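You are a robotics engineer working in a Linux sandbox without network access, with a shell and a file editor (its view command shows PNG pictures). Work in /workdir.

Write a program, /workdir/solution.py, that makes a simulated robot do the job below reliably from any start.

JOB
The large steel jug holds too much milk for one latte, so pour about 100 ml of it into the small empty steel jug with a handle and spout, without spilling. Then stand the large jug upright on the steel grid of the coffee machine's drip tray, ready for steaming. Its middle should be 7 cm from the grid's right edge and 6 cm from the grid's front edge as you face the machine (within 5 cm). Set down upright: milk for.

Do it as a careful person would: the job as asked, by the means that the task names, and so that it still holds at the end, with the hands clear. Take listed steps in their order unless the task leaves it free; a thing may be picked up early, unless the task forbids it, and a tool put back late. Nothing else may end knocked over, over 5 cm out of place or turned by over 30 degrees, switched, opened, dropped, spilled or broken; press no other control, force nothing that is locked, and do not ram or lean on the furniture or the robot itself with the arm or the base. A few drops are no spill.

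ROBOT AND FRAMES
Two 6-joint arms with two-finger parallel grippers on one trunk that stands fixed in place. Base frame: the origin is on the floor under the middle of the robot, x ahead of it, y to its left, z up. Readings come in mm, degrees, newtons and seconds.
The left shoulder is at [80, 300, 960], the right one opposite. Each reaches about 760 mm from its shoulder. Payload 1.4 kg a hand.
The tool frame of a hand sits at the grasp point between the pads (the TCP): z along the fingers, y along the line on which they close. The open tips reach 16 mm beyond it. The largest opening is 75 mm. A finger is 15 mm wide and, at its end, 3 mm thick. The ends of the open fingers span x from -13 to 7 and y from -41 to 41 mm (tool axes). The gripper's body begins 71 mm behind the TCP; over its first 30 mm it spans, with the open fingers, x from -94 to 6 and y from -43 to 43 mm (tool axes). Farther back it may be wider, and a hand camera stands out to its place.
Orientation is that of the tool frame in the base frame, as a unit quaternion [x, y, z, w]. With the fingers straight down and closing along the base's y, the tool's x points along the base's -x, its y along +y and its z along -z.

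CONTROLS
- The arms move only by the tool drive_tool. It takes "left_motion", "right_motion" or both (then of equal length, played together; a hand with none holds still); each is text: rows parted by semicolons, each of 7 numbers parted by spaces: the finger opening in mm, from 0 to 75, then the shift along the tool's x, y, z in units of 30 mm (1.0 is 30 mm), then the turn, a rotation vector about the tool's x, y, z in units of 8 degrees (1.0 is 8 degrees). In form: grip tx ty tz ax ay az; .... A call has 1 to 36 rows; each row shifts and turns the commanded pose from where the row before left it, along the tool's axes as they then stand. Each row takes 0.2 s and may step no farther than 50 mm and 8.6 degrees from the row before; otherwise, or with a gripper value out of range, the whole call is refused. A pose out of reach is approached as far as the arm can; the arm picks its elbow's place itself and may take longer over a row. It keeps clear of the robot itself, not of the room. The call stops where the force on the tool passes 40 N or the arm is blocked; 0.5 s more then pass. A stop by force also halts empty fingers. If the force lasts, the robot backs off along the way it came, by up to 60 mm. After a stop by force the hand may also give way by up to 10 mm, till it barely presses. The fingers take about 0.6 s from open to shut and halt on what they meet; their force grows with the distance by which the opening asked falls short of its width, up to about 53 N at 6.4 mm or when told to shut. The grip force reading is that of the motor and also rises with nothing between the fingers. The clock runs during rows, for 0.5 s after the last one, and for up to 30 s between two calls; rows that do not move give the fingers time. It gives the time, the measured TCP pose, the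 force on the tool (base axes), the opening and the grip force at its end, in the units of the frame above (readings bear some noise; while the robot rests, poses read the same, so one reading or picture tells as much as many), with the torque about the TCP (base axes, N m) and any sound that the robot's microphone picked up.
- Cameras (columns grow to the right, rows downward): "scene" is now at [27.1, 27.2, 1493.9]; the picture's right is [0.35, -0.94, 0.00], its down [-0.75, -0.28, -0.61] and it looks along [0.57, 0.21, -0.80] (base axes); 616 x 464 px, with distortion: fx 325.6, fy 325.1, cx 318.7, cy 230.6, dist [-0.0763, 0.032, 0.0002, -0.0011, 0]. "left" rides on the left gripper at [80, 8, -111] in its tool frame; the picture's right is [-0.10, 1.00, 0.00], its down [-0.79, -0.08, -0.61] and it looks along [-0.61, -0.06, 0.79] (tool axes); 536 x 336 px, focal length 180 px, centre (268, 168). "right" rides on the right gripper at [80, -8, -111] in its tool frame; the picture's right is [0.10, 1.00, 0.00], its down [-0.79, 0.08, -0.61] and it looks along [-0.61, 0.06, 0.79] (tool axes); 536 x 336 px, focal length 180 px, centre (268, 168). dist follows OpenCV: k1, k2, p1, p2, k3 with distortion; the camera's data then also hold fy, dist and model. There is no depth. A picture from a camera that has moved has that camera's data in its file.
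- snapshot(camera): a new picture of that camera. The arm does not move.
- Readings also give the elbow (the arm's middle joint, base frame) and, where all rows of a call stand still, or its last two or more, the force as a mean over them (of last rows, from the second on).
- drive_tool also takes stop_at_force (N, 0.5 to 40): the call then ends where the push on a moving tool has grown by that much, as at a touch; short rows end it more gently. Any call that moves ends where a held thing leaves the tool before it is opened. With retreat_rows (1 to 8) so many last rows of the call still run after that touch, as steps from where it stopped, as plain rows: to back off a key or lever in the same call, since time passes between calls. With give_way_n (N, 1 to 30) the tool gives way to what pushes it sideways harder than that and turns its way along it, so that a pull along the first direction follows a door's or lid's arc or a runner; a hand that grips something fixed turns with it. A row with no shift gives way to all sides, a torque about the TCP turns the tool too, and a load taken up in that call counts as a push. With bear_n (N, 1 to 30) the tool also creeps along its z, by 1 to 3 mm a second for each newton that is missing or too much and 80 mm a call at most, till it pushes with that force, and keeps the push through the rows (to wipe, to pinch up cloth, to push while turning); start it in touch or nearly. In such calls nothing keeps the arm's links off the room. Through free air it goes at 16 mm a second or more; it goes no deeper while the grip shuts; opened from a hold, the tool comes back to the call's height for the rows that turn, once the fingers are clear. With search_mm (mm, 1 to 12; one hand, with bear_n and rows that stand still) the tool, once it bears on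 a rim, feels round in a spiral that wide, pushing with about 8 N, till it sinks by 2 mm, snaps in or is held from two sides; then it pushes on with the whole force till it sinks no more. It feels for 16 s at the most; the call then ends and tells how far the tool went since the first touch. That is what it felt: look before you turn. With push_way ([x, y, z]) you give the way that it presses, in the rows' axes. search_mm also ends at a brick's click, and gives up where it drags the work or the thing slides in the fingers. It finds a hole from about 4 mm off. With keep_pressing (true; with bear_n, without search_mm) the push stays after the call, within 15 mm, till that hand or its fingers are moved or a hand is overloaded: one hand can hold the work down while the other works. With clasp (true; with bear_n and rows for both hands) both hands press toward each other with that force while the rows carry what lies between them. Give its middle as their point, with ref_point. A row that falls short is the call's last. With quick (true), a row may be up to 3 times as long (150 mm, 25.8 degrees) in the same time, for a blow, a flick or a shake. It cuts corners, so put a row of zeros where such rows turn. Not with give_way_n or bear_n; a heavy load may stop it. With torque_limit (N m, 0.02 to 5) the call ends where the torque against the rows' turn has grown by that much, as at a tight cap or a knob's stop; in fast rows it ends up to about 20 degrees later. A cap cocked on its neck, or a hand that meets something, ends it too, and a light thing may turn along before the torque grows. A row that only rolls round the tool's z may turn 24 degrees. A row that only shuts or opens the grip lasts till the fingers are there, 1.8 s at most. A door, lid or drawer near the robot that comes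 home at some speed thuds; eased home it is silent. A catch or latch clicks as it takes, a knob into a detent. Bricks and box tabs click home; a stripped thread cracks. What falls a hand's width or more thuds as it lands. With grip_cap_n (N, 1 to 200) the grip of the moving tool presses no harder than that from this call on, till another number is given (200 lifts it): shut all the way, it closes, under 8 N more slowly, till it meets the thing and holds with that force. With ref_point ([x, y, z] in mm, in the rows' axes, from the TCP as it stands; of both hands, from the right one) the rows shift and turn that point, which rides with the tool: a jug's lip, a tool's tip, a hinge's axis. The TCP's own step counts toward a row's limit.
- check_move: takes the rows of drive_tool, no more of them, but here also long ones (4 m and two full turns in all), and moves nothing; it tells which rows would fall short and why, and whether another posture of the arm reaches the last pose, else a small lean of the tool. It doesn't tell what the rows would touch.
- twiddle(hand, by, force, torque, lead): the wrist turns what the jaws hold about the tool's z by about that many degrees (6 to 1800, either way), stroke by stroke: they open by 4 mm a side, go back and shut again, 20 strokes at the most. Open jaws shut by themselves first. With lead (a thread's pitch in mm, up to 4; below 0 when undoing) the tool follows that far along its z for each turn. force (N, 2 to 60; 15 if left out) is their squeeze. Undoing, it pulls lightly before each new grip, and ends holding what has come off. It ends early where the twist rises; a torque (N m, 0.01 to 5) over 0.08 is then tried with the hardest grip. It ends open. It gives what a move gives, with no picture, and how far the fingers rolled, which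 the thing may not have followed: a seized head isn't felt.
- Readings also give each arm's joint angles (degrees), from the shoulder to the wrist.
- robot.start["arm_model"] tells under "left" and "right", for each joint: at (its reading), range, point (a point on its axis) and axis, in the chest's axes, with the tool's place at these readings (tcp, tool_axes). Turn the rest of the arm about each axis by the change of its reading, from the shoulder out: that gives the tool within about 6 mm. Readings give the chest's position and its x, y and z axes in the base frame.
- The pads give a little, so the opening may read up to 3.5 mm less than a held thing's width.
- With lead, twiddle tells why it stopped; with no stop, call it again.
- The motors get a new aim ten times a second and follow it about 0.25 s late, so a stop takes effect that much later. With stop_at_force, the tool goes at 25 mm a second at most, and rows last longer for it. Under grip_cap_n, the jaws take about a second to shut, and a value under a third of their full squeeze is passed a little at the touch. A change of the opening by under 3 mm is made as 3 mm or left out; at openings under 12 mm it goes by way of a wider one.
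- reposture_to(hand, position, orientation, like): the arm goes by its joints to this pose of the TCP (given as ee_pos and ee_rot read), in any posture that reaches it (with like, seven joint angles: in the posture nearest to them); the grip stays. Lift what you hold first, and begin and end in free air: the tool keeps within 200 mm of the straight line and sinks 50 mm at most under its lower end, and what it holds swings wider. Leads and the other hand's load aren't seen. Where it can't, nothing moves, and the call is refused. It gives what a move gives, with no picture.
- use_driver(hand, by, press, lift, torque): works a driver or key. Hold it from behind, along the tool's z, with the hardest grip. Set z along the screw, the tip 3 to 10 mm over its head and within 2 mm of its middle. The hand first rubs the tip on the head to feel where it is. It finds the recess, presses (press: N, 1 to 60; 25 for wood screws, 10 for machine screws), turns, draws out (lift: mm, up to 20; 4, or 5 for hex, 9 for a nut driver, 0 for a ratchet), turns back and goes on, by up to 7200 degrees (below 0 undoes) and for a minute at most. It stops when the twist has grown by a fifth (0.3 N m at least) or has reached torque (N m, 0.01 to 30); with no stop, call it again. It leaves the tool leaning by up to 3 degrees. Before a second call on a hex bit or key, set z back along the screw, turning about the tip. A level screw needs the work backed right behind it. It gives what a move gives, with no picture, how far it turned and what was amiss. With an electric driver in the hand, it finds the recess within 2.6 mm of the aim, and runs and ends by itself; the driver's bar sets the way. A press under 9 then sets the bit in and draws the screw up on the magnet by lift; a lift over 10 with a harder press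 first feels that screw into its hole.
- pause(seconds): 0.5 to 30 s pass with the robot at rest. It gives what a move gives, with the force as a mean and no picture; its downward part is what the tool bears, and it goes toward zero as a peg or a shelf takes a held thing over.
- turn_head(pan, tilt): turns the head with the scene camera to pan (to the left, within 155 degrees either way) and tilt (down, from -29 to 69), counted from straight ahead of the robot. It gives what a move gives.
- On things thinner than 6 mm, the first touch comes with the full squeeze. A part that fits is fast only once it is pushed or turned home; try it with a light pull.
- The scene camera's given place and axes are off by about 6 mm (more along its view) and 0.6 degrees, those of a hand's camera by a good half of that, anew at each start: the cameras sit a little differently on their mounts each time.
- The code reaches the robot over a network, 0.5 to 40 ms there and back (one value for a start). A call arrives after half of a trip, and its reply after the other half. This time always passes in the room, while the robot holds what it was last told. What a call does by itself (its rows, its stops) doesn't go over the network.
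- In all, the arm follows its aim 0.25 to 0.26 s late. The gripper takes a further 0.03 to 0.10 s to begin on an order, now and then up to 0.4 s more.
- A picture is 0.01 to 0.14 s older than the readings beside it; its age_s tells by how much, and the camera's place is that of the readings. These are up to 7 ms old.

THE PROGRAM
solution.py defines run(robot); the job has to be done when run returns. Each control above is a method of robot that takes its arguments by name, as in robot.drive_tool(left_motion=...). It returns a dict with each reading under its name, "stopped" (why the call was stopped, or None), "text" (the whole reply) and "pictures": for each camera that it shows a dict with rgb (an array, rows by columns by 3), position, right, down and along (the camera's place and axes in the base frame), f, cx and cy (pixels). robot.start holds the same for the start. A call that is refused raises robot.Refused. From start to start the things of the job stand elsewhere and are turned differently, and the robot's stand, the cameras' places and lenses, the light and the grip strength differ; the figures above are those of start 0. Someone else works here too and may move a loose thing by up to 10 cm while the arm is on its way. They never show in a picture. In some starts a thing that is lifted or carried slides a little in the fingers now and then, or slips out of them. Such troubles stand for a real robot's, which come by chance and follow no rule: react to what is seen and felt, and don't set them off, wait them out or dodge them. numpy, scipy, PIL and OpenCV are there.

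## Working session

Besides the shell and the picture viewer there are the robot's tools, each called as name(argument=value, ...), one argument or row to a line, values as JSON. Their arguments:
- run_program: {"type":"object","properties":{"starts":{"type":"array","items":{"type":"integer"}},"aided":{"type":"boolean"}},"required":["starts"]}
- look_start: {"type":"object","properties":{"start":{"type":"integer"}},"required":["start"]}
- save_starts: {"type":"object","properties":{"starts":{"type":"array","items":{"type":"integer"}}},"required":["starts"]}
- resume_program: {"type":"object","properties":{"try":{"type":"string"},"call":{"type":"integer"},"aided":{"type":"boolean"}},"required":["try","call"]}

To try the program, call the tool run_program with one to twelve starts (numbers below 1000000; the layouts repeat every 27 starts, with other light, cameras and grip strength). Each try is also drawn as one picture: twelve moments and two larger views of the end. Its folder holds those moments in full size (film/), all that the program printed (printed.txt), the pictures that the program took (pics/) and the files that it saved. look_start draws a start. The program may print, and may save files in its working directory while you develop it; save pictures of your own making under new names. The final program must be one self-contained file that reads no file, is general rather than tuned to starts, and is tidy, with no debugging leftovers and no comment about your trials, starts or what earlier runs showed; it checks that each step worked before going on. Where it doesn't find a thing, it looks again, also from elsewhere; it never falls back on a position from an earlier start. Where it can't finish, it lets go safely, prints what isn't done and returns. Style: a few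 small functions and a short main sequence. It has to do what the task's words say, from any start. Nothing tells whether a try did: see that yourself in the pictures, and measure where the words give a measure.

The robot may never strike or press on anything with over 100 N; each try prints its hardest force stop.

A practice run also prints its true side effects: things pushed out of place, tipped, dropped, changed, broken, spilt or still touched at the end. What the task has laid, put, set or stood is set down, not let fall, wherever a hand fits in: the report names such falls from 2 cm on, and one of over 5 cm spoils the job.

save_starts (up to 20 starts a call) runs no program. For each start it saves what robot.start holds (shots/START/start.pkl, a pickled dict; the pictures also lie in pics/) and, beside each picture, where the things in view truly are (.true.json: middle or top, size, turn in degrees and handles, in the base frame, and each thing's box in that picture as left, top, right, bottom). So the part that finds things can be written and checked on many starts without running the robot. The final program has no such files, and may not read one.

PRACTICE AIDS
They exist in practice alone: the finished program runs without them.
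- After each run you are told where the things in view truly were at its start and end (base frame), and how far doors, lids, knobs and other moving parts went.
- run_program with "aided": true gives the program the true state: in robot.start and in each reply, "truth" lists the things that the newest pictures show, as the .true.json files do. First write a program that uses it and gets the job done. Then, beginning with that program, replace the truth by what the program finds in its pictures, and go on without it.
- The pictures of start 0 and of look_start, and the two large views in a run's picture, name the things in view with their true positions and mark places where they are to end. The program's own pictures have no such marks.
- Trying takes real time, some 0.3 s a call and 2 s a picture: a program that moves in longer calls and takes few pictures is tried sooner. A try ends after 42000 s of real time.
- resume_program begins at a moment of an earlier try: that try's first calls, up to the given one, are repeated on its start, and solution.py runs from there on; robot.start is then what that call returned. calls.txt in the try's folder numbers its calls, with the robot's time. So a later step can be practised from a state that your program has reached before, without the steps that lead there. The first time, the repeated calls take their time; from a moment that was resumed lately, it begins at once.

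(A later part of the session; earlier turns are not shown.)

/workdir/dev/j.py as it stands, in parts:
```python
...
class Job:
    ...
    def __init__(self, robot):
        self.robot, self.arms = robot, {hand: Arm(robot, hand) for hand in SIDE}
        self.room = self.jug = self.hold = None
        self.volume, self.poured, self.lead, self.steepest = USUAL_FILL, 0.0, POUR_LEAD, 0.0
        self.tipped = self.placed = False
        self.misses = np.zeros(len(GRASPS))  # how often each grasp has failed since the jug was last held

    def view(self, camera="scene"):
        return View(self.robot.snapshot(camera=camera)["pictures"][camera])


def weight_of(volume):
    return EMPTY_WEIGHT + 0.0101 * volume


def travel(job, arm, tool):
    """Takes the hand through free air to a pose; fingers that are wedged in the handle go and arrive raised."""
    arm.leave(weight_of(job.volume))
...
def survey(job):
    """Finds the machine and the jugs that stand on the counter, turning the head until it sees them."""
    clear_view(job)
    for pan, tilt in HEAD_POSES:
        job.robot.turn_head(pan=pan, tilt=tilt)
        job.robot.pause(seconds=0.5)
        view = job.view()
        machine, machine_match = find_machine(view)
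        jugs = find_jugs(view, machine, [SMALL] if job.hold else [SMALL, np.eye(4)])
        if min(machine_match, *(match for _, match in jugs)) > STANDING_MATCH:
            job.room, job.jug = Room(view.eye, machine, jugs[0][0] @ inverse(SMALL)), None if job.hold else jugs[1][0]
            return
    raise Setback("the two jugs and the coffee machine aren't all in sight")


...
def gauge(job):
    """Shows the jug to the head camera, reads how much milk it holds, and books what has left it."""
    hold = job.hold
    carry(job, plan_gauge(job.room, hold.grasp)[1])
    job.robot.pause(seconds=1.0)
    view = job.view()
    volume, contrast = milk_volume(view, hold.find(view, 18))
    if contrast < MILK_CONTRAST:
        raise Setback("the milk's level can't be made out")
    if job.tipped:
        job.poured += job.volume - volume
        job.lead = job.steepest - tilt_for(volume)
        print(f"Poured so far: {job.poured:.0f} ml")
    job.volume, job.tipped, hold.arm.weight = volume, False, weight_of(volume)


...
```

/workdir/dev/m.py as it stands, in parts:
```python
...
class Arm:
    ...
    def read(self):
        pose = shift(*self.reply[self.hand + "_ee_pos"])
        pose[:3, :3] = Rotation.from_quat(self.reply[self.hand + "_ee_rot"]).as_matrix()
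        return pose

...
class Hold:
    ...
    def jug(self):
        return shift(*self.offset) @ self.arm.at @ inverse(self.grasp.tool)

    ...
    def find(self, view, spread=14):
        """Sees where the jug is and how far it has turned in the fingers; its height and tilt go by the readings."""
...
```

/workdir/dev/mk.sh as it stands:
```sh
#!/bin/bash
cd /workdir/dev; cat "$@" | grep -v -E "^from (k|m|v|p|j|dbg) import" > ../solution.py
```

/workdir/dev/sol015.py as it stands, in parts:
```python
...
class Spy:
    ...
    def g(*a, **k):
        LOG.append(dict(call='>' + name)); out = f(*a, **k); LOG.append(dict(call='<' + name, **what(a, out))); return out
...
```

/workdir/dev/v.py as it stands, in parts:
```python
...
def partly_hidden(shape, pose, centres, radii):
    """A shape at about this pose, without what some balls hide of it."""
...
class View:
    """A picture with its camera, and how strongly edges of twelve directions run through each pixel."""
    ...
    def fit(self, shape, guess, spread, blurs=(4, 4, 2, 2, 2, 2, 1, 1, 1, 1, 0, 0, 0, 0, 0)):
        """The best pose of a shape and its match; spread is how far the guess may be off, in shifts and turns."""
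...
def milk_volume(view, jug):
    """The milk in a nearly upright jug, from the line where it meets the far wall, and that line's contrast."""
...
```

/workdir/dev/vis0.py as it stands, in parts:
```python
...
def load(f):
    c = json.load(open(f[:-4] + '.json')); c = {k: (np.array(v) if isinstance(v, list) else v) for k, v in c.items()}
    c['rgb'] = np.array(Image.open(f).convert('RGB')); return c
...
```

```bash
cd /workdir/dev; cat v.py p.py
```

```text
from k import *


# ---------------------------------------------------------------- shapes

# A jug's frame has its origin under its axis and x toward the handle; the small jug is the large one scaled.
SMALL = np.diag([0.82, 0.82, 0.82, 1.0])
LIP = np.array([-55.7, 0.0, 109.0])
# The machine's frame has its origin on the grid's front right corner, x to the back and y to the left.
GRID_HEIGHT = COUNTER + 61
MACHINE_EDGES = [
    [(-39, 0, -4), (-39, 268, -4)], [(-41, -22, -59), (-41, 290, -59)], [(109, 0, 0), (109, 160, 0)],
    [(109, 0, 0), (-37, 0, 0), (-41, 0, -55)], [(91, 268, 0), (-37, 268, 0), (-41, 268, -55)],
    [(-41, 84, -57), (-41, 84, -41), (-41, 184, -41), (-41, 184, -57)],
    [(0, 0, 186), (0, 268, 186)], [(0, 0, 294), (0, 268, 294)],
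    [(0, 202, 214), (0, 260, 214), (0, 260, 252), (0, 202, 252), (0, 202, 214)]]


def ring(radius, azimuth, height):
    azimuth = np.radians(azimuth)
    return np.stack(np.broadcast_arrays(radius * np.cos(azimuth), radius * np.sin(azimuth), height), -1)


def wall_radius(height):
    return np.interp(height, [6, 50, 95], [44.0, 41.3, 39.3])


def rim(around):
    spout = np.exp(-((180 - np.abs(around)) / 17.4) ** 3)
    return ring(41.2 + 14.5 * spout, around, 105.2 + 4.1 * spout)


def body_curves(eye):
    """The sides and the foot of a jug as they show from a point in its frame."""
    facing, height = np.degrees(np.arctan2(eye[1], eye[0])), np.linspace(6, 95, 14)
    radius = wall_radius(height)
    half = np.degrees(np.arccos(np.clip((radius - 0.053 * (eye[2] - height)) / np.hypot(*eye[:2]), -1, 1)))
    return [ring(radius, facing + half, height), ring(radius, facing - half, height),
            ring(43.3, facing + np.linspace(-0.9, 0.9, 20) * half[0], 1.5)]


def handle_curves():
    bend = np.linspace(0, np.pi / 2, 4)
    profile = np.r_[np.linspace([42, 0, 97], [64.5, 0, 96.4], 6),
                    np.c_[67.6 + 8.5 * np.sin(bend), 0 * bend, 87.9 + 8.5 * np.cos(bend)],
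                    np.linspace([76.1, 0, 84], [72.4, 0, 27], 10)]
    return [profile + 8.9 * Y, profile - 8.9 * Y, np.linspace([72.4, -6, 27], [72.4, 6, 27], 4)]


def sticker_curves():
    around, height = np.linspace(-126, -54, 13), np.linspace(15, 23, 3)
    return ([ring(wall_radius(edge) + 0.3, around, edge) for edge in (14, 24)]
            + [ring(wall_radius(height) + 0.3, end, height) for end in around[[0, -1]]])


def strokes(curves):
    """The points of some curves and their tangents."""
    return np.vstack(curves), np.vstack([np.gradient(curve, axis=0) for curve in curves])


def bare_jug_outline(eye, more=()):
    """The visible edges of a jug without its handle, which the fingers cover when it is held."""
    points, tangents = strokes([rim(np.r_[-180:-140:3.0, -140:140:7.0, 140:181:3.0]), *body_curves(eye),
                                *sticker_curves(), *more])
    toward = (eye - points) / np.linalg.norm(eye - points, axis=1)[:, None]
    x, y, z = (points[:, None] + toward[:, None] * np.arange(6, 130, 4)[:, None]).T
    behind = ((np.hypot(x, y) < 42.5 - 0.06 * z) & (z > 0) & (z < 103)).any(0)
    under_spout = (points[:, 0] < -30) & (points[:, 2] > 45) & (points[:, 2] < 100)
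    return points[~behind & ~under_spout], tangents[~behind & ~under_spout]


def jug_outline(eye):
    return bare_jug_outline(eye, handle_curves())


def unblocked(eye, targets, centres, radii):
    """Whether each target shows from the eye past some balls."""
    ray = (targets - eye)[..., None, :]
    along = (((centres - eye) * ray).sum(-1) / np.square(ray).sum(-1)).clip(0, 1)
    return (np.linalg.norm(eye + along[..., None] * ray - centres, axis=-1) > radii).all(-1)


def partly_hidden(shape, pose, centres, radii):
    """A shape at about this pose, without what some balls hide of it."""
    def outline(eye):
        points, tangents = shape(eye)
        shown = unblocked(eye, points, apply(inverse(pose), centres), radii / np.linalg.norm(pose[:3, 0]))
        return (points[shown], tangents[shown]) if shown.sum() > 20 else (points, tangents)
    return outline


def machine_outline(eye):
    return strokes([np.linspace(a, b, int(np.linalg.norm(np.subtract(a, b)) / 10) + 3)[1:-1]
                    for edge in MACHINE_EDGES for a, b in zip(edge, edge[1:])])


# ---------------------------------------------------------------- seeing

class View:
    """A picture with its camera, and how strongly edges of twelve directions run through each pixel."""

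    def __init__(self, picture):
        self.picture, self.eye = picture, np.array(picture["position"], float)
        grey = np.log(picture["rgb"].astype(np.float32).mean(2) + 12)
        gx, gy, gxx, gxy, gyy = (gaussian_filter(grey, 1.0, order=order)
                                 for order in [(0, 1), (1, 0), (0, 2), (1, 1), (2, 0)])
        angle = np.arange(12, dtype=np.float32)[:, None, None] * np.float32(np.pi / 12)
        c, s = np.cos(angle), np.sin(angle)
        strength = np.hypot(c * gx + s * gy, c * c * gxx + 2 * c * s * gxy + s * s * gyy)
        strength /= strength + 0.04
        self.edges = {0: strength - 0.7 * np.roll(strength, 6, 0)}
        for blur in (1, 2, 4):
            self.edges[blur] = np.array([cv2.GaussianBlur(layer, (0, 0), blur) for layer in self.edges[0]])

    def pixels(self, points):
        camera = self.picture
        seen = (points - self.eye) @ np.array([camera["right"], camera["down"], camera["along"]]).T
        depth = np.maximum(seen[..., 2], 1.0)
        x, y = seen[..., 0] / depth, seen[..., 1] / depth
        k1, k2, p1, p2, k3 = camera.get("dist", np.zeros(5))
        r2 = np.minimum(x * x + y * y, 2.0)
        gain = 1 + r2 * (k1 + r2 * (k2 + r2 * k3))
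        x, y = x * gain + 2 * p1 * x * y + p2 * (r2 + 2 * x * x), y * gain + p1 * (r2 + 2 * y * y) + 2 * p2 * x * y
        return camera["cx"] - 0.5 + camera["f"] * x, camera["cy"] - 0.5 + camera.get("fy", camera["f"]) * y

    def brightness(self, points, colours=slice(3)):
        layer = np.log(self.picture["rgb"][..., colours].mean(2) + 12)
        return map_coordinates(layer, self.pixels(points)[::-1], order=1, mode="nearest")

    def match(self, poses, outline, blur):
        """How well an outline lies on the picture's edges at each pose."""
        points, tangents = outline
        u, v = self.pixels(apply(poses, points))
        u2, v2 = self.pixels(apply(poses, points + 0.1 * tangents))
        layer = np.round(np.arctan2(u2 - u, v - v2) * 12 / np.pi) % 12
        return map_coordinates(self.edges[blur], [layer, v, u], order=1, cval=0.1).mean(-1)

    def eye_in(self, pose):
        return apply(inverse(pose), [self.eye])[0]

    def fit(self, shape, guess, spread, blurs=(4, 4, 2, 2, 2, 2, 1, 1, 1, 1, 0, 0, 0, 0, 0)):
        """The best pose of a shape and its match; spread is how far the guess may be off, in shifts and turns."""
        random = np.random.default_rng(0)

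        def moved(change):
            change = change * spread
            return shift(*change[..., :3].T) @ guess @ shift(z=70) @ spin(change[..., 3:]) @ shift(z=-70)

        mean, covariance = np.zeros(6), np.eye(6)
        for index, blur in enumerate(blurs):
            outline = shape(self.eye_in(moved(mean)))
            changes = random.multivariate_normal(mean, covariance, 1500 if index < 2 else 400)
            scores = self.match(moved(changes), outline, blur) - 0.002 * np.square(changes).sum(1)
            best = changes[np.argsort(-scores)[:30]]
            mean, covariance = best.mean(0), 1.4 * np.cov(best.T) + 1e-4 * np.eye(6)
        return moved(mean), self.match(moved(mean), outline, 0)

    def promising(self, outline, poses, count):
        """The best of many poses of a jug by a rough match, no two of them close together."""
        scores = np.concatenate([self.match(batch, outline, 4) for batch in np.array_split(poses, 40)])
        middles = apply(poses, [70 * Z])[:, 0]
        for _ in range(count):
            peak = scores.argmax()
            scores[np.linalg.norm(middles - middles[peak], axis=1) < 10] = -1
            yield poses[peak]


def grid(*axes):
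    return [values.ravel() for values in np.meshgrid(*axes)]


def jug_candidates(view, scale, xs, ys):
    """Places on the counter where a jug of this scale fits the picture, each with its match."""
    x, y = grid(xs, ys)
    facing = np.degrees(np.arctan2(view.eye[1] - y, view.eye[0] - x))
    round_part = strokes([ring(41.2, np.arange(0, 360, 9), 105.2), *body_curves(np.array([500, 0, 600]))])
    scores = view.match(shift(x, y, COUNTER) @ turn(Z, facing) @ scale, round_part, 1)
    found = []
    for _ in range(4):
        peak = scores.argmax()
        scores[np.hypot(x - x[peak], y - y[peak]) < 40] = -1
        near = shift(*grid(x[peak] + np.arange(-12, 13, 4), y[peak] + np.arange(-6, 7, 3), COUNTER))
        turned = []
        for yaw in np.arange(0, 360, 8.0):
            poses = near @ turn(Z, yaw) @ scale
            matches = view.match(poses, jug_outline(view.eye_in(poses[0])), 0)
            turned.append((matches.max(), poses[matches.argmax()]))
        guess = max(turned, key=lambda rated: rated[0])[1]
        found.append(view.fit(jug_outline, guess, [5, 5, 0, 0, 0, 6], (1, 1, 0, 0, 0)))
    return found


def find_jugs(view, machine, scales):
    """The pose and match of each jug; no two may be the same thing, and a jug's steel mirrors the counter."""
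    xs, ys = np.arange(350, machine[0, 3] - 55, 5), np.arange(-500, 500, 5)
    counter = np.median(view.brightness(np.stack(grid(xs[::5], ys[::5], COUNTER), -1)))

    def rated(pose, match):
        wall = np.mean(view.brightness(apply(pose, np.vstack(body_curves(view.eye_in(pose))[:2]) * [0.8, 0.8, 0.7])))
        return pose, match * (pose[0, 3] < xs[-1]) - 0.2 * max(counter - wall - 0.35, 0)

    choices = product(*([rated(*found) for found in jug_candidates(view, scale, xs, ys)] for scale in scales))
    distinct = [choice for choice in choices if all(apart(a[0], b[0]) > 70 for a, b in combinations(choice, 2))]
    return max(distinct, key=lambda choice: sum(match for _, match in choice))


def find_machine(view):
    poses = shift(*grid(np.arange(640, 820, 8), np.arange(-500, 400, 6), GRID_HEIGHT))
    guess = poses[view.match(poses, machine_outline(None), 2).argmax()]
    return view.fit(machine_outline, guess, [10, 10, 0, 0, 0, 1.5], (2, 2, 1, 1, 1, 0, 0))


# ---------------------------------------------------------------- the milk

def inside_of_jug():
    """The middles of the 2 mm cubes that fill the large jug."""
    x, y, z = grid(np.arange(-57, 45, 2.0), np.arange(-45, 46, 2.0), np.arange(3, 110, 2.0))
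    spout = np.hypot(*rim(np.degrees(np.arctan2(y, x)))[:, :2].T) - 40
    inside = np.hypot(x, y) < wall_radius(z) - 1.8 + spout * np.clip((z - 60) / 49, 0, 1) ** 2
    return np.c_[x, y, z][inside]


CUBES, CUBE_ML = inside_of_jug(), 0.008
BLUE = slice(2, 3)  # milk in shadow differs from the steel most in this colour


def tilt_for(volume):
    """The tilt at which so much milk just reaches the lip."""
    tilts = np.arange(85, 15, -1.0)
    below = [((CUBES - LIP) @ [np.sin(angle), 0, np.cos(angle)] < 0).sum() for angle in np.radians(tilts)]
    return np.interp(volume, CUBE_ML * np.array(below), tilts)


def milk_volume(view, jug):
    """The milk in a nearly upright jug, from the line where it meets the far wall, and that line's contrast."""
    eye, levels = view.eye_in(jug), np.arange(10, 88, 0.25)[:, None]
    around = np.degrees(np.arctan2(-eye[1], -eye[0])) + np.linspace(-50, 50, 41)
    edge = ring(wall_radius(levels) - 1, around, levels)
    edge[..., 2] -= edge[..., :2] @ jug[2, :2]
    at_rim = edge + (eye - edge) * (105 - edge[..., 2:]) / (eye[2] - edge[..., 2:])
    visible = np.hypot(at_rim[..., 0], at_rim[..., 1]) < 36
    below, above = (view.brightness(apply(jug, edge + offset * Z), BLUE) for offset in (-1.5, 1.5))
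    rise = below - above
    contrast = gaussian_filter((rise.clip(-0.3, 0.3) * visible).sum(1) / np.maximum(visible.sum(1), 20), 2)
    level = levels[contrast.argmax(), 0]
    return CUBE_ML * ((level - CUBES[:, 2]) / 2 + 0.5).clip(0, 1).sum(), contrast.max()
from v import *


# ---------------------------------------------------------------- planning

Grasp = namedtuple("Grasp", "hand part aim tool wedged cost")  # the tool in the jug's frame: as aimed, and as it holds
Room = namedtuple("Room", "eye machine small large", defaults=[None])

# Obstacles are upright prisms with rounded corners: x, y and z ranges, and the radius.
MACHINE_SOLIDS = [(-32, 300, -25, 293, -61, -12, 0), (120, 300, -25, 293, 0, 450, 0), (-5, 300, -25, 293, 182, 450, 0),
                  (66, 66, 75, 75, 158, 190, 40), (26, 26, 7, 7, 70, 190, 8), (76, 76, 204, 204, 0, 190, 34),
                  (-30, 300, 293, 900, -61, 60, 0), (-30, 300, -600, -60, -61, 40, 0)]
SMALL_SOLIDS = [(0, 0, 0, 0, 0, 88, 36), (30, 60, -4, 4, 20, 81, 5), (-40, -30, 0, 0, 65, 90, 7)]
LARGE_SOLIDS = [(0, 0, 0, 0, 0, 108, 44), (-50, 72, 0, 0, 25, 108, 9)]
BASE_SOLIDS = [(320, 2000, -2000, 2000, 0, COUNTER - 15, 0), (-100, 30, -130, 130, 0, 1600, 50)]
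# The hand and the held jug are sets of balls: x, y, z and the radius.
HAND_BALLS = np.array([(x, side * y, z, r) for side in (1, -1) for x, y, z, r in
                       [(0, 20, 4, 12), (-12, 26, -24, 22), (-36, 28, -60, 36), (-44, 20, -95, 42)]]
                      + [(-44, 0, -135, 38), (95, 0, -122, 20), (55, 0, -132, 14), (15, 0, -140, 14)])
JUG_BALLS = np.array([(*point, 8) for height in (10, 40, 70, 98)
                      for point in ring(wall_radius(height) - 6, np.arange(0, 360, 45), height)]
                     + [(-49, 0, 103, 7), (-41, 0, 86, 7), (70, 0, 32, 9), (72, 0, 62, 9)])
SKIM, CLEAR = 18.0, 120.0  # lifts for moving the jug on the counter, and over the small jug
AZIMUTHS = np.arange(0, 360, 12.0)


def grasps_of(hand, side):
    """A level hand takes the flat top of the handle from the side, so that rolling the wrist pours.

    To carry and pour, the lower finger is wedged between wall and handle, where it bears the jug by its shape.
    A plain pinch on the handle or on the rim serves to stand the jug elsewhere first.
    """
    def on_handle(slant, from_axis=51.0, depth=0.0):
        axes = tool_axes(side * (slant - 90), 0, -side * 90.0)
        return shift(from_axis / np.cos(np.radians(slant)), 0, 94) @ axes @ shift(z=depth)

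    on_rim = turn(Z, [-132, -104, -76, -48, 48, 76, 104, 132]) @ shift(39, 0, 99) @ tool_axes(side * 90.0, 38)
    return ([Grasp(hand, "handle", on_handle(9), on_handle(13, 47.3, 5.5), True, 0.5)]
            + [Grasp(hand, "handle", on_handle(slant), on_handle(slant), False, 0) for slant in (2, 13, 24)]
            + [Grasp(hand, "rim", tool, tool, False, 4) for tool in on_rim])


GRASPS = [grasp for hand in SIDE for side in (1, -1) for grasp in grasps_of(hand, side)]


def distance(frame, solids, points):
    """From each point to the nearest of some prisms."""
    back = inverse(frame)
    local = points @ back[:3, :3].T + back[:3, 3]
    x, y, z = local[..., 0], local[..., 1], local[..., 2]
    return np.min([np.hypot(np.maximum(np.hypot(x - x.clip(x0, x1), y - y.clip(y0, y1)) - radius, 0),
                            z - z.clip(z0, z1)) for x0, x1, y0, y1, z0, z1, radius in solids], 0)


def clearance(room, centres, radii):
    obstacles = [(np.eye(4), BASE_SOLIDS), (room.machine, MACHINE_SOLIDS),
                 (room.small, SMALL_SOLIDS), (room.large, LARGE_SOLIDS)]
    gaps = [distance(frame, solids, centres) for frame, solids in obstacles if frame is not None]
    return (np.min(gaps, 0) - radii).min(-1)


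def arm_balls(hand, angles):
    tool, places, axes = chain(hand, angles)
    forearm = places[..., 2:3, :] + np.linspace(0, 1, 5)[:, None] * (places[..., 3:4, :] - places[..., 2:3, :])
    wrist = places[..., 4:5, :] + SIDE[hand] * np.array([[0], [72]]) * axes[..., 4:5, :]
    return (np.concatenate([apply(tool, HAND_BALLS[:, :3]), forearm, wrist], -2),
            np.r_[HAND_BALLS[:, 3], 55, 45, 40, 40, 45, 48, 44])


def risk(room, hand, tools, jugs=None):
    """Grows as tool poses near a joint's limit or an obstacle; infinite where they can't be taken."""
    angles = joints(hand, tools)
    usable = slack(angles) > 7
    gap = clearance(room, *arm_balls(hand, angles[usable]))
    if jugs is not None:
        gap = np.minimum(gap, clearance(room, apply(jugs[usable], JUG_BALLS[:, :3]), JUG_BALLS[:, 3]))
    risks = np.full(usable.shape, np.inf)
    risks[usable] = np.where(gap > 6, (12 / slack(angles[usable])) ** 2 + (12 / np.maximum(gap, 6)) ** 2, np.inf)
    return risks


def carry_risk(room, grasp, jugs):
    return risk(room, grasp.hand, jugs @ grasp.tool, jugs)


def carrying_height(grasp):
    return CLEAR if grasp.wedged else 50


def raised(hand, tools):
    """Tool poses with the fingers raised as far as the wrist allows, so that the handle stays deep on them."""
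    tools, pitches = tools[:, None], np.arange(0, -RAISE - 0.1, -0.25)
    poses = tool_axes(azimuth_of(tools[..., 2]), pitches, 90 * np.sign(tools[..., 2, 1]))
    poses[..., 3] = tools[..., 3]
    angles = joints(hand, poses)
    allowed = (slack(angles) > 1) & (np.abs(angles - angles[:, :1]).max(-1) < 35)
    return poses[np.arange(len(poses)), allowed[:, 1:].cumprod(1).sum(1)]


def approach(tool):
    """The tool's poses on the way to a grasp: looking from above, before the jug, close to it and on it."""
    looking = shift(z=85 + 90 * tool[..., 2, 2]) @ tool @ shift(15, 0, -62)
    return np.stack([looking, tool @ shift(-6, 0, -62), tool @ shift(z=-30), tool], -3)


def pick_risk(room, grasp, jugs):
    reaching = risk(room, grasp.hand, approach(jugs @ grasp.aim)).max(-1)
    return np.maximum(reaching, carry_risk(room, grasp, shift(z=SKIM) @ jugs)) + grasp.cost


def skim_risk(room, grasp, jug, stations):
    """The risk of moving the jug low over the counter to each station."""
    start, ends = (joints(grasp.hand, shift(z=SKIM) @ pose @ grasp.tool) for pose in (jug, stations))
    tools = chain(grasp.hand, np.linspace(start, ends, 9))[0]
    return carry_risk(room, grasp, tools @ inverse(grasp.tool)).max(0)


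def pour_poses(small, azimuth, tilt, margin=14.0):
    """The jug tilted with its lip over the small one's mouth, as low as keeps the two apart."""
    tilted = shift(*small[:3, 3]) @ turn(Z, azimuth) @ shift(3, 0, 108) @ turn(Y, -np.asarray(tilt)) @ shift(*-LIP)
    lifted = shift(z=np.arange(0, 130, 2.0)) @ tilted[..., None, :, :]
    gaps = (distance(small, SMALL_SOLIDS, apply(lifted, JUG_BALLS[:, :3])) - JUG_BALLS[:, 3]).min(-1)
    return shift(z=2.0 * (gaps < margin).sum(-1)) @ tilted


def in_sight(room, grasp, jugs, targets):
    """Whether the head camera sees the targets past the arm that holds the jug."""
    centres, radii = arm_balls(grasp.hand, joints(grasp.hand, jugs @ grasp.tool))
    return unblocked(room.eye, targets, centres, radii + 12)


def best(risks, options):
    return risks.min(), options[risks.argmin()]


def plan_pour(room, grasp):
    """The risk and the handle's azimuth of the best way to pour."""
    jugs = pour_poses(room.small, AZIMUTHS[:, None], [0, 30, 45, 60, 72.0])
    seen = (in_sight(room, grasp, jugs[:, 2], apply(jugs[:, 2], [105 * Z])[:, 0])
            & in_sight(room, grasp, jugs[:, 0], room.small[:3, 3] + 88 * Z))
    bent = joints(grasp.hand, jugs[:, 0] @ grasp.tool)[:, 2] > 50  # the elbow leaves reach for corrections
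    toward = room.eye[:2] - room.small[:2, 3]
    facing_away = jugs[:, 0, :2, 0] @ toward / np.linalg.norm(toward)
    height = apply(jugs[:, 2], [LIP])[:, 0, 2] - COUNTER - 108
    risks = carry_risk(room, grasp, jugs).max(-1) + 0.5 * (facing_away + 0.4) ** 2 + height / 60
    return best(np.where(seen & bent, risks, np.inf), AZIMUTHS)


def plan_gauge(room, grasp):
    """The risk and the jug's pose of the best way to show its inside to the head camera."""
    ahead, sideways, azimuth = grid([225, 250], SIDE[grasp.hand] * np.array([0, 50]), AZIMUTHS)
    away = np.hypot(ahead, sideways)
    jugs = shift(*room.eye) @ shift(ahead, sideways, -105 - 1.35 * away) @ turn(Z, azimuth)
    seen = in_sight(room, grasp, jugs, jugs[:, :3, 3] + 105 * Z) & in_sight(room, grasp, jugs, jugs[:, :3, 3] + 10 * Z)
    return best(np.where(seen, carry_risk(room, grasp, jugs) + away / 200 - 1, np.inf), jugs)


def way_in(jug):
    """The jug's poses from before the machine to just over its place on the grid."""
    return shift(np.array([-150, -120, -90, -60, -30, 0]), 0, np.array([50, 50, 40, 26, 22, 20])) @ jug[..., None, :, :]


def plan_place(room, grasp):
    """The risk and the jug's pose of the best way to stand it on the grid."""
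    short, aside, azimuth = grid([0, 6, 12, 19, 27], [6, 12, 18], np.arange(0, 360, 4.0))
    jugs = room.machine @ shift(GOAL[0] - short, GOAL[1] + aside) @ turn(Z, azimuth)
    way_out = risk(room, grasp.hand, jugs @ grasp.tool @ shift(z=-60))
    risks = np.maximum(carry_risk(room, grasp, way_in(jugs)).max(-1), way_out)
    return best(risks + (short / 8) ** 2 + aside / 60, jugs)


def plan_showing(room, grasp, target):
    """The jug's pose before the machine in which the arm hides little of it from the head camera."""
    turned = np.arange(-48, 49, 12.0)
    jugs = shift(z=25) @ way_in(target)[0] @ turn(Z, turned)
    marks = apply(jugs, ring(41, *grid(np.arange(0, 360, 45), [40, 105])))
    hidden = 1 - in_sight(room, grasp, jugs[:, None], marks).mean(1)
    return best(carry_risk(room, grasp, jugs) + 6 * hidden + np.abs(turned) / 30, jugs)[1]


def plan_stations(room, near, goal_risks):
    """Poses to stand the jug at, and for each the risk of going on from there to the goal."""
    x, y, azimuth = grid([420, 480], np.clip(near[1, 3], -120, 120) + np.arange(-240, 241, 60), AZIMUTHS)
    stations = shift(x, y, COUNTER) @ turn(Z, azimuth)
    risks = np.array([pick_risk(room, grasp, stations) for grasp in GRASPS])
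    totals = np.array(goal_risks)
    for _ in range(3):
        onward = (risks + totals[:, None]).min(0) + 2 + np.abs(y - near[1, 3]) / 400
        totals = np.minimum(goal_risks, (risks + onward).min(1))
    return stations, onward


def lowering_risk(room, grasp, stations):
    """The risk of standing a carried jug down at each station."""
    return carry_risk(room, grasp, shift(z=carrying_height(grasp)) @ stations) + pick_risk(room, grasp, stations)


def plan_grasp(room, stood, goal_risks, misses):
    """The risk ahead, the number of the next grasp, and the station to move the jug to, if any.

    The jug's poses so far, the present one last, are given so that it isn't moved round in a circle.
    """
    jug, ends = stood[-1], [150 * X, -150 * X]
    stations, onward = plan_stations(room, jug, goal_risks)
    for pose in stood:
        onward = onward + 3 * (np.linalg.norm(apply(stations, ends) - apply(pose, ends), axis=-1).max(-1) < 70)
    options = []
    for index, grasp in enumerate(GRASPS):
        taking = pick_risk(room, grasp, jug) + 1.5 * misses[index] ** 2
        if taking < np.inf:
            risks = skim_risk(room, grasp, jug, stations) + pick_risk(room, grasp, stations) + onward
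            moving, station = best(risks, stations)
            carrying = (lowering_risk(room, grasp, stations) + onward).min() + 1 if grasp.wedged else np.inf
            options += [(taking + min(goal_risks[index], carrying), index, None), (taking + moving, index, station)]
    return min(options, key=lambda option: option[0], default=(np.inf, None, None))


def route(room, hand, start, end, held):
    """Tool poses from start to end: directly, or with the arm drawn in on the way if that is clearer."""
    middle = joints(hand, np.array([start, end])).mean(0)
    drawn_in = chain(hand, np.r_[middle[0], 0, 125, middle[1:4].sum() - 125, middle[4:]])[0]

    def crowding(tools):
        gap = clearance(room, *arm_balls(hand, joints(hand, tools)))
        if held is not None:
            gap = np.minimum(gap, clearance(room, apply(tools @ inverse(held), JUG_BALLS[:, :3]), JUG_BALLS[:, 3]))
        return np.square(np.maximum(25 - gap, 0)).sum()

    direct, around = joint_path(hand, [start, end]), joint_path(hand, [start, drawn_in, end])
    return around if room and crowding(around) + 100 < crowding(direct) else direct
```

resume_program(
  try="092_start129",
  call=85,
  aided=true,
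)

```text
start 129: the program ran to its end; ended at 259 s after 49 calls; force stops 0; side effects: milk jug is still touched; picture: runs/093_start129/film.png
truly, at the start (base frame, mm): milk jug middle [480.0, -46.0, 955.0], turned -104.0 degrees; small milk jug middle [621.0, 206.0, 945.0], turned 62.0 degrees; brewing spot top [792.0, 72.0, 961.0], turned -90.0 degrees; top coffee cabinet drawer middle [555.0, 50.0, 771.0], slid to 0.0 (shut 0.0, open 475.0); tumbler middle [735.0, 360.0, 946.0], turned -90.0 degrees
truly, at the end (base frame, mm): milk jug middle [189.0, -6.0, 1234.0], turned 4.0 degrees; small milk jug middle [621.0, 206.0, 945.0], turned 62.0 degrees
truly, parts that move: top coffee cabinet drawer slides from 0 (shut) to 475 (open) mm: 0 at the start, 0 to 0 on the way, 0 at the end; steam wand turns from 0 (shut) to 45 (open) degrees: -0 at the start, -0 to -0 on the way, -0 at the end; two-cup button slides from 0 (shut) to 2 (open) mm: -0 at the start, -0 to -0 on the way, -0 at the end; one-cup button slides from 0 (shut) to 2 (open) mm: -0 at the start, -0 to -0 on the way, -0 at the end; program button slides from 0 (shut) to 2 (open) mm: -0 at the start, -0 to -0 on the way, -0 at the end; dose dial turns from 0 (shut) to 60 (open) degrees: 60 at the start, 60 to 60 on the way, 60 at the end; grind button slides from 0 (shut) to 2 (open) mm: -0 at the start, -0 to -0 on the way, -0 at the end; steam dial turns from 0 (shut) to 60 (open) degrees: 0 at the start, 0 to 0 on the way, 0 at the end
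```

```bash
cd /workdir/dev; ./mk.sh k.py v.py p.py m.py j.py; find ../runs/093_start129 -name 'g.pkl'; cat > ga.py <<'E'
import pickle,glob,sys
from v import *
f=glob.glob(f'../runs/{sys.argv[1]}*/**/g.pkl',recursive=True)[0]
for d in pickle.load(open(f,'rb')):
    v=View(d['pic']); jug=d['jug']
    j,m=v.fit(partly_hidden(bare_jug_outline,jug,*d['balls']),jug,[18,18,18/5,0,0,5])
    vol,c=milk_volume(v,j)
    t=[x for x in (d['truth'] or []) if x.get('name')=='milk jug'] if isinstance(d['truth'],list) else d['truth']
    print(d['tag'],np.round(j[:3,3],1),np.round(j[:3,3]-jug[:3,3],1),round(float(m),2),round(vol,1),round(c,3), np.round(j[2,:2]*57.3,1), str(t)[:140])
E
python3 ga.py 093
```

```text
../runs/093_start129/g.pkl
t [ 233.7   -8.3 1092.6] [-0.2 -0.3 -1.6] 0.47 167.6 0.156 [-0.9  0.2] [{'name': 'milk jug', 'centre': [242.0, -5.0, 1151.0], 'size': [133.0, 88.0, 110.0], 'yaw': 4.0, 'tilt': 0, 'foot_top_z': [1096.0, 1206.0], 
t [ 233.6   -8.1 1092.9] [-0.3 -0.  -1.4] 0.47 167.6 0.15 [-0.9  0.2] [{'name': 'milk jug', 'centre': [242.0, -5.0, 1151.0], 'size': [133.0, 88.0, 110.0], 'yaw': 4.0, 'tilt': 0, 'foot_top_z': [1096.0, 1206.0], 
t [ 233.9   -7.8 1092.1] [ 0.   0.2 -2.1] 0.47 170.2 0.139 [-0.9  0.3] [{'name': 'milk jug', 'centre': [242.0, -5.0, 1151.0], 'size': [133.0, 88.0, 110.0], 'yaw': 4.0, 'tilt': 0, 'foot_top_z': [1096.0, 1206.0], 
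t [ 233.7   -7.9 1092.5] [-0.1  0.2 -1.7] 0.46 168.9 0.14 [-0.9  0.2] [{'name': 'milk jug', 'centre': [242.0, -5.0, 1151.0], 'size': [133.0, 88.0, 110.0], 'yaw': 4.0, 'tilt': 0, 'foot_top_z': [1096.0, 1206.0], 
t [ 233.6   -7.9 1092.4] [-0.3  0.2 -1.8] 0.47 170.2 0.139 [-0.9  0.2] [{'name': 'milk jug', 'centre': [242.0, -5.0, 1151.0], 'size': [133.0, 88.0, 110.0], 'yaw': 4.0, 'tilt': 0, 'foot_top_z': [1096.0, 1206.0], 
t [ 233.9   -8.  1092.1] [ 0.1  0.1 -2.2] 0.47 168.9 0.142 [-0.9  0.2] [{'name': 'milk jug', 'centre': [242.0, -5.0, 1151.0], 'size': [133.0, 88.0, 110.0], 'yaw': 4.0, 'tilt': 0, 'foot_top_z': [1096.0, 1206.0], 
t [ 233.9   -8.  1092.2] [ 0.   0.1 -2.1] 0.46 168.9 0.141 [-0.9  0.2] [{'name': 'milk jug', 'centre': [242.0, -5.0, 1151.0], 'size': [133.0, 88.0, 110.0], 'yaw': 4.0, 'tilt': 0, 'foot_top_z': [1096.0, 1206.0], 
t [ 233.6   -7.9 1092.5] [-0.3  0.2 -1.7] 0.47 170.2 0.142 [-0.9  0.3] [{'name': 'milk jug', 'centre': [242.0, -5.0, 1151.0], 'size': [133.0, 88.0, 110.0], 'yaw': 4.0, 'tilt': 0, 'foot_top_z': [1096.0, 1206.0], 
late [ 233.4   -8.1 1093. ] [-0.5  0.  -1.2] 0.47 168.9 0.148 [-0.9  0.3] [{'name': 'milk jug', 'centre': [242.0, -5.0, 1151.0], 'size': [133.0, 88.0, 110.0], 'yaw': 4.0, 'tilt': 0, 'foot_top_z': [1096.0, 1206.0], 
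late [ 233.7   -8.  1092.4] [-0.2  0.1 -1.8] 0.47 170.2 0.143 [-0.9  0.3] [{'name': 'milk jug', 'centre': [242.0, -5.0, 1151.0], 'size': [133.0, 88.0, 110.0], 'yaw': 4.0, 'tilt': 0, 'foot_top_z': [1096.0, 1206.0], 
head [ 234.    -8.2 1093.1] [ 0.1 -0.1 -1.1] 0.46 165.1 0.141 [-0.9  0.3] [{'name': 'milk jug', 'centre': [242.0, -5.0, 1151.0], 'size': [133.0, 88.0, 110.0], 'yaw': 4.0, 'tilt': 0, 'foot_top_z': [1096.0, 1206.0], 
head [ 234.7   -9.4 1093.8] [ 0.8 -1.3 -0.4] 0.48 157.3 0.16 [-0.9  0.3] [{'name': 'milk jug', 'centre': [242.0, -5.0, 1151.0], 'size': [133.0, 88.0, 110.0], 'yaw': 4.0, 'tilt': 0, 'foot_top_z': [1096.0, 1206.0], 
head [ 234.9   -8.1 1093.1] [ 1.  -0.  -1.2] 0.51 165.1 0.119 [-0.9  0.3] [{'name': 'milk jug', 'centre': [242.0, -5.0, 1151.0], 'size': [133.0, 88.0, 110.0], 'yaw': 4.0, 'tilt': 0, 'foot_top_z': [1096.0, 1206.0], 
head [ 234.1   -9.8 1094. ] [ 0.2 -1.7 -0.2] 0.51 163.8 0.159 [-0.9  0.3] [{'name': 'milk jug', 'centre': [242.0, -5.0, 1151.0], 'size': [133.0, 88.0, 110.0], 'yaw': 4.0, 'tilt': 0, 'foot_top_z': [1096.0, 1206.0], 
head [ 233.8  -10.  1094.6] [-0.  -2.   0.4] 0.49 167.6 0.16 [-0.9  0.3] [{'name': 'milk jug', 'centre': [242.0, -5.0, 1151.0], 'size': [133.0, 88.0, 110.0], 'yaw': 4.0, 'tilt': 0, 'foot_top_z': [1096.0, 1206.0], 
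head [ 233.5  -12.9 1095.8] [-0.4 -4.8  1.5] 0.49 161.2 0.175 [-0.9  0.2] [{'name': 'milk jug', 'centre': [242.0, -5.0, 1151.0], 'size': [133.0, 88.0, 110.0], 'yaw': 4.0, 'tilt': 0, 'foot_top_z': [1096.0, 1206.0], 
move [ 241.   -11.2 1099.4] [-0.6 -3.3 -0. ] 0.5 159.9 0.16 [-0.5 -0. ] [{'name': 'milk jug', 'centre': [249.0, -5.0, 1156.0], 'size': [133.0, 88.0, 110.0], 'yaw': 4.0, 'tilt': 0, 'foot_top_z': [1101.0, 1212.0], 
move [ 233.6    4.8 1100.9] [-0.3  0.4  0.2] 0.5 167.6 0.112 [-0.1  0.1] [{'name': 'milk jug', 'centre': [241.0, 7.0, 1158.0], 'size': [133.0, 88.0, 110.0], 'yaw': 4.0, 'tilt': 1, 'foot_top_z': [1102.0, 1214.0], '
move [ 225.2   -7.1 1107.7] [ 1.4  0.1 -1.3] 0.47 163.8 0.151 [-0.4  0.3] [{'name': 'milk jug', 'centre': [233.0, -4.0, 1166.0], 'size': [133.0, 88.0, 110.0], 'yaw': 4.0, 'tilt': 1, 'foot_top_z': [1110.0, 1222.0], 
move [ 233.3  -22.4 1116. ] [ 0.9 -1.3 -1.3] 0.51 163.8 0.196 [-0.3  0.1] [{'name': 'milk jug', 'centre': [241.0, -17.0, 1174.0], 'size': [133.0, 88.0, 110.0], 'yaw': 4.0, 'tilt': 1, 'foot_top_z': [1118.0, 1230.0],
move [ 207.    -8.6 1149.3] [ 0.2 -1.  -0.6] 0.48 163.8 0.192 [-0.1 -0. ] [{'name': 'milk jug', 'centre': [215.0, -4.0, 1207.0], 'size': [133.0, 88.0, 110.0], 'yaw': 4.0, 'tilt': 1, 'foot_top_z': [1151.0, 1263.0], 
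move [ 179.7  -10.9 1178.6] [-1.7 -2.   0.5] 0.46 159.9 0.197 [-0.4  0.2] [{'name': 'milk jug', 'centre': [189.0, -6.0, 1234.0], 'size': [133.0, 88.0, 110.0], 'yaw': 4.0, 'tilt': 1, 'foot_top_z': [1179.0, 1290.0], 
```

```bash
cd /workdir/dev; cat sub.py; mkdir -p bak092; cp k.py v.py p.py m.py j.py bak092/
python3 - <<'E'
s=open('j.py').read()
def sub(a,b):
    global s
    assert s.count(a)==1,(a,s.count(a))
    s=s.replace(a,b)
sub("        self.room = self.jug = self.hold = None\n","        self.head = self.room = self.jug = self.hold = None\n")
sub('''["pictures"][camera])

''','''["pictures"][camera])

    def look(self, pan, tilt):
        self.robot.turn_head(pan=pan, tilt=tilt)
        self.robot.pause(seconds=0.5)
        self.head = pan, tilt
        return self.view()

''')
sub('''        job.robot.turn_head(pan=pan, tilt=tilt)
        job.robot.pause(seconds=0.5)
        view = job.view()
''','''        view = job.look(pan, tilt)
''')
sub('''    """Shows the jug to the head camera, reads how much milk it holds, and books what has left it."""
    hold = job.hold
''','''    """Shows the jug to the head camera, reads in three views how much milk it holds, and books what has left it."""
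    hold, (pan, tilt) = job.hold, job.head
''')
sub('''    job.robot.pause(seconds=1.0)
    view = job.view()
    volume, contrast = milk_volume(view, hold.find(view, 18))
''','''    views = [job.look(pan, tilt + nod) for nod in (11, 5, 0)]
    volume, contrast = np.median([milk_volume(view, hold.find(view, 18)) for view in views], 0)
''')
open('j.py','w').write(s)
E
cat spy.py; ./mk.sh k.py v.py p.py m.py j.py spy.py
```

```text
def sub(f, pairs):
    s=open(f).read()
    for a,b in pairs:
        assert s.count(a)==1,(f,a,s.count(a))
        s=s.replace(a,b)
    open(f,'w').write(s)
def between(f,a,b):
    s=open(f).read(); i=s.index(a); return s[i:s.index(b,i)]


import pickle, time
np.set_printoptions(suppress=True, linewidth=200, precision=1)
LOG = []
class Spy:
    def __init__(s, robot): s.robot = robot; s.start = robot.start; s.Refused = robot.Refused
    def __getattr__(s, name):
        def call(**kw):
            r = getattr(s.robot, name)(**kw)
            LOG.append(dict(call=name, kw=kw, r={k: v for k, v in r.items() if k != 'pictures'}))
            return r
        return call
def _wrap(owner, name, what):
    f = owner[name] if isinstance(owner, dict) else getattr(owner, name)
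    def g(*a, **k):
        LOG.append(dict(call='>' + name)); out = f(*a, **k); LOG.append(dict(call='<' + name, **what(a, out))); return out
    if isinstance(owner, dict): owner[name] = g
    else: setattr(owner, name, g)
_wrap(View, 'fit', lambda a, o: dict(shape=a[1].__name__ if a[1].__name__!='outline' else ('bare_masked' if abs(np.linalg.norm(a[2][:3,0])-1)<.01 else 'small_masked'), pts=apply(o[0], a[1](a[0].eye_in(o[0]))[0]).astype(np.float32) if len(LOG)<1e9 else 0, guess=a[2], spread=a[3], pose=o[0], match=o[1]))
_wrap(globals(), 'milk_volume', lambda a, o: dict(jug=a[1], out=o))
_wrap(globals(), 'find_jugs', lambda a, o: dict(machine=a[1], out=o))
_wrap(globals(), 'plan_grasp', lambda a, o: dict(risk=o[0], grasp=o[1], station=o[2]))
_wrap(globals(), 'tip', lambda a, o: dict(args=a[1:], reached=a[0].steepest, small=a[0].room.small))
for _n in ('pick_up', 'set_down', 'stand_on_grid', 'stand_aside'): _wrap(globals(), _n, lambda a, o: dict(target=a[0].jug, tool=a[0].hold and a[0].hold.grasp.tool.copy(), offset=a[0].hold and a[0].hold.offset.copy()))
_wrap(Arm, 'surprise', lambda a, o: dict(out=o))
_wrap(Arm, 'calibrate', lambda a, o: dict(hand=a[0].hand, bias=a[0].bias.copy(), jug=a[0].fix @ a[1]))
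_wrap(Hold, 'find', lambda a, o: dict(tool=a[0].grasp.tool.copy(), offset=a[0].offset.copy(), jug=a[0].jug))
_wrap(Job, '__init__', lambda a, o: globals().update(JOB=a[0]) or {})
def peek(job):
    """dev only: look into the small jug with a hand camera"""
    if job.hold or not job.placed: return
    s = job.room.small[:3, 3]; opts = []
    for hand in SIDE:
        cam = np.array([80, 8 * SIDE[hand], -111.]); along = np.array([-.61, -.06 * SIDE[hand], .79])
        for az in np.arange(-90, 91, 15.):
            for roll in (0, 180, 90, -90):
                for pitch in (10, 25, 40, 55, 70, 85):
                    T = tool_axes(az, pitch, roll); d = T[:3, :3] @ along
                    for el in (62,):
                        h = d[:2] / np.linalg.norm(d[:2]); ray = np.r_[h * np.cos(np.radians(el)), -np.sin(np.radians(el))]
                        ang = np.degrees(np.arccos(ray @ d)); inT = T[:3, :3].T @ ray
                        if ang > 32 or inT[0] < -.5: continue
                        opts.append((hand, shift(*(s + 86 * Z - 135 * ray - T[:3, :3] @ cam)) @ T))
    room = job.room
    rs = [risk(room, h, T[None])[0] + (30 / max(clearance(room, *arm_balls(h, joints(h, T))), 1)) ** 2 + 2 * (not job.arms[h].bias.any()) for h, T in opts]
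    if min(rs) > 6: return print('no peek')
    h, T = opts[int(np.argmin(rs))]; arm = job.arms[h]
    travel(job, arm, shift(z=40) @ T); arm.go(T); arm.settle(5); v = job.view(h)
    J, m = v.fit(jug_outline, inverse(arm.fix) @ room.small @ SMALL, [14, 14, 8, 2, 2, 5])
    LOG.append(dict(call='peek', pose=J, fix=arm.fix))
    J = J.copy(); out = milk_volume(v, J)
    print('PEEK', round(m, 2), round(out[0] * .82 ** 3), round(out[1], 3))
    arm.go(shift(z=60) @ T)
_run = run
def run(robot):
    try:
        _run(Spy(robot))
        try: peek(JOB)
        except Setback as e: print('peek failed', e)
    finally: pickle.dump(LOG, open('log.pkl', 'wb'))
```

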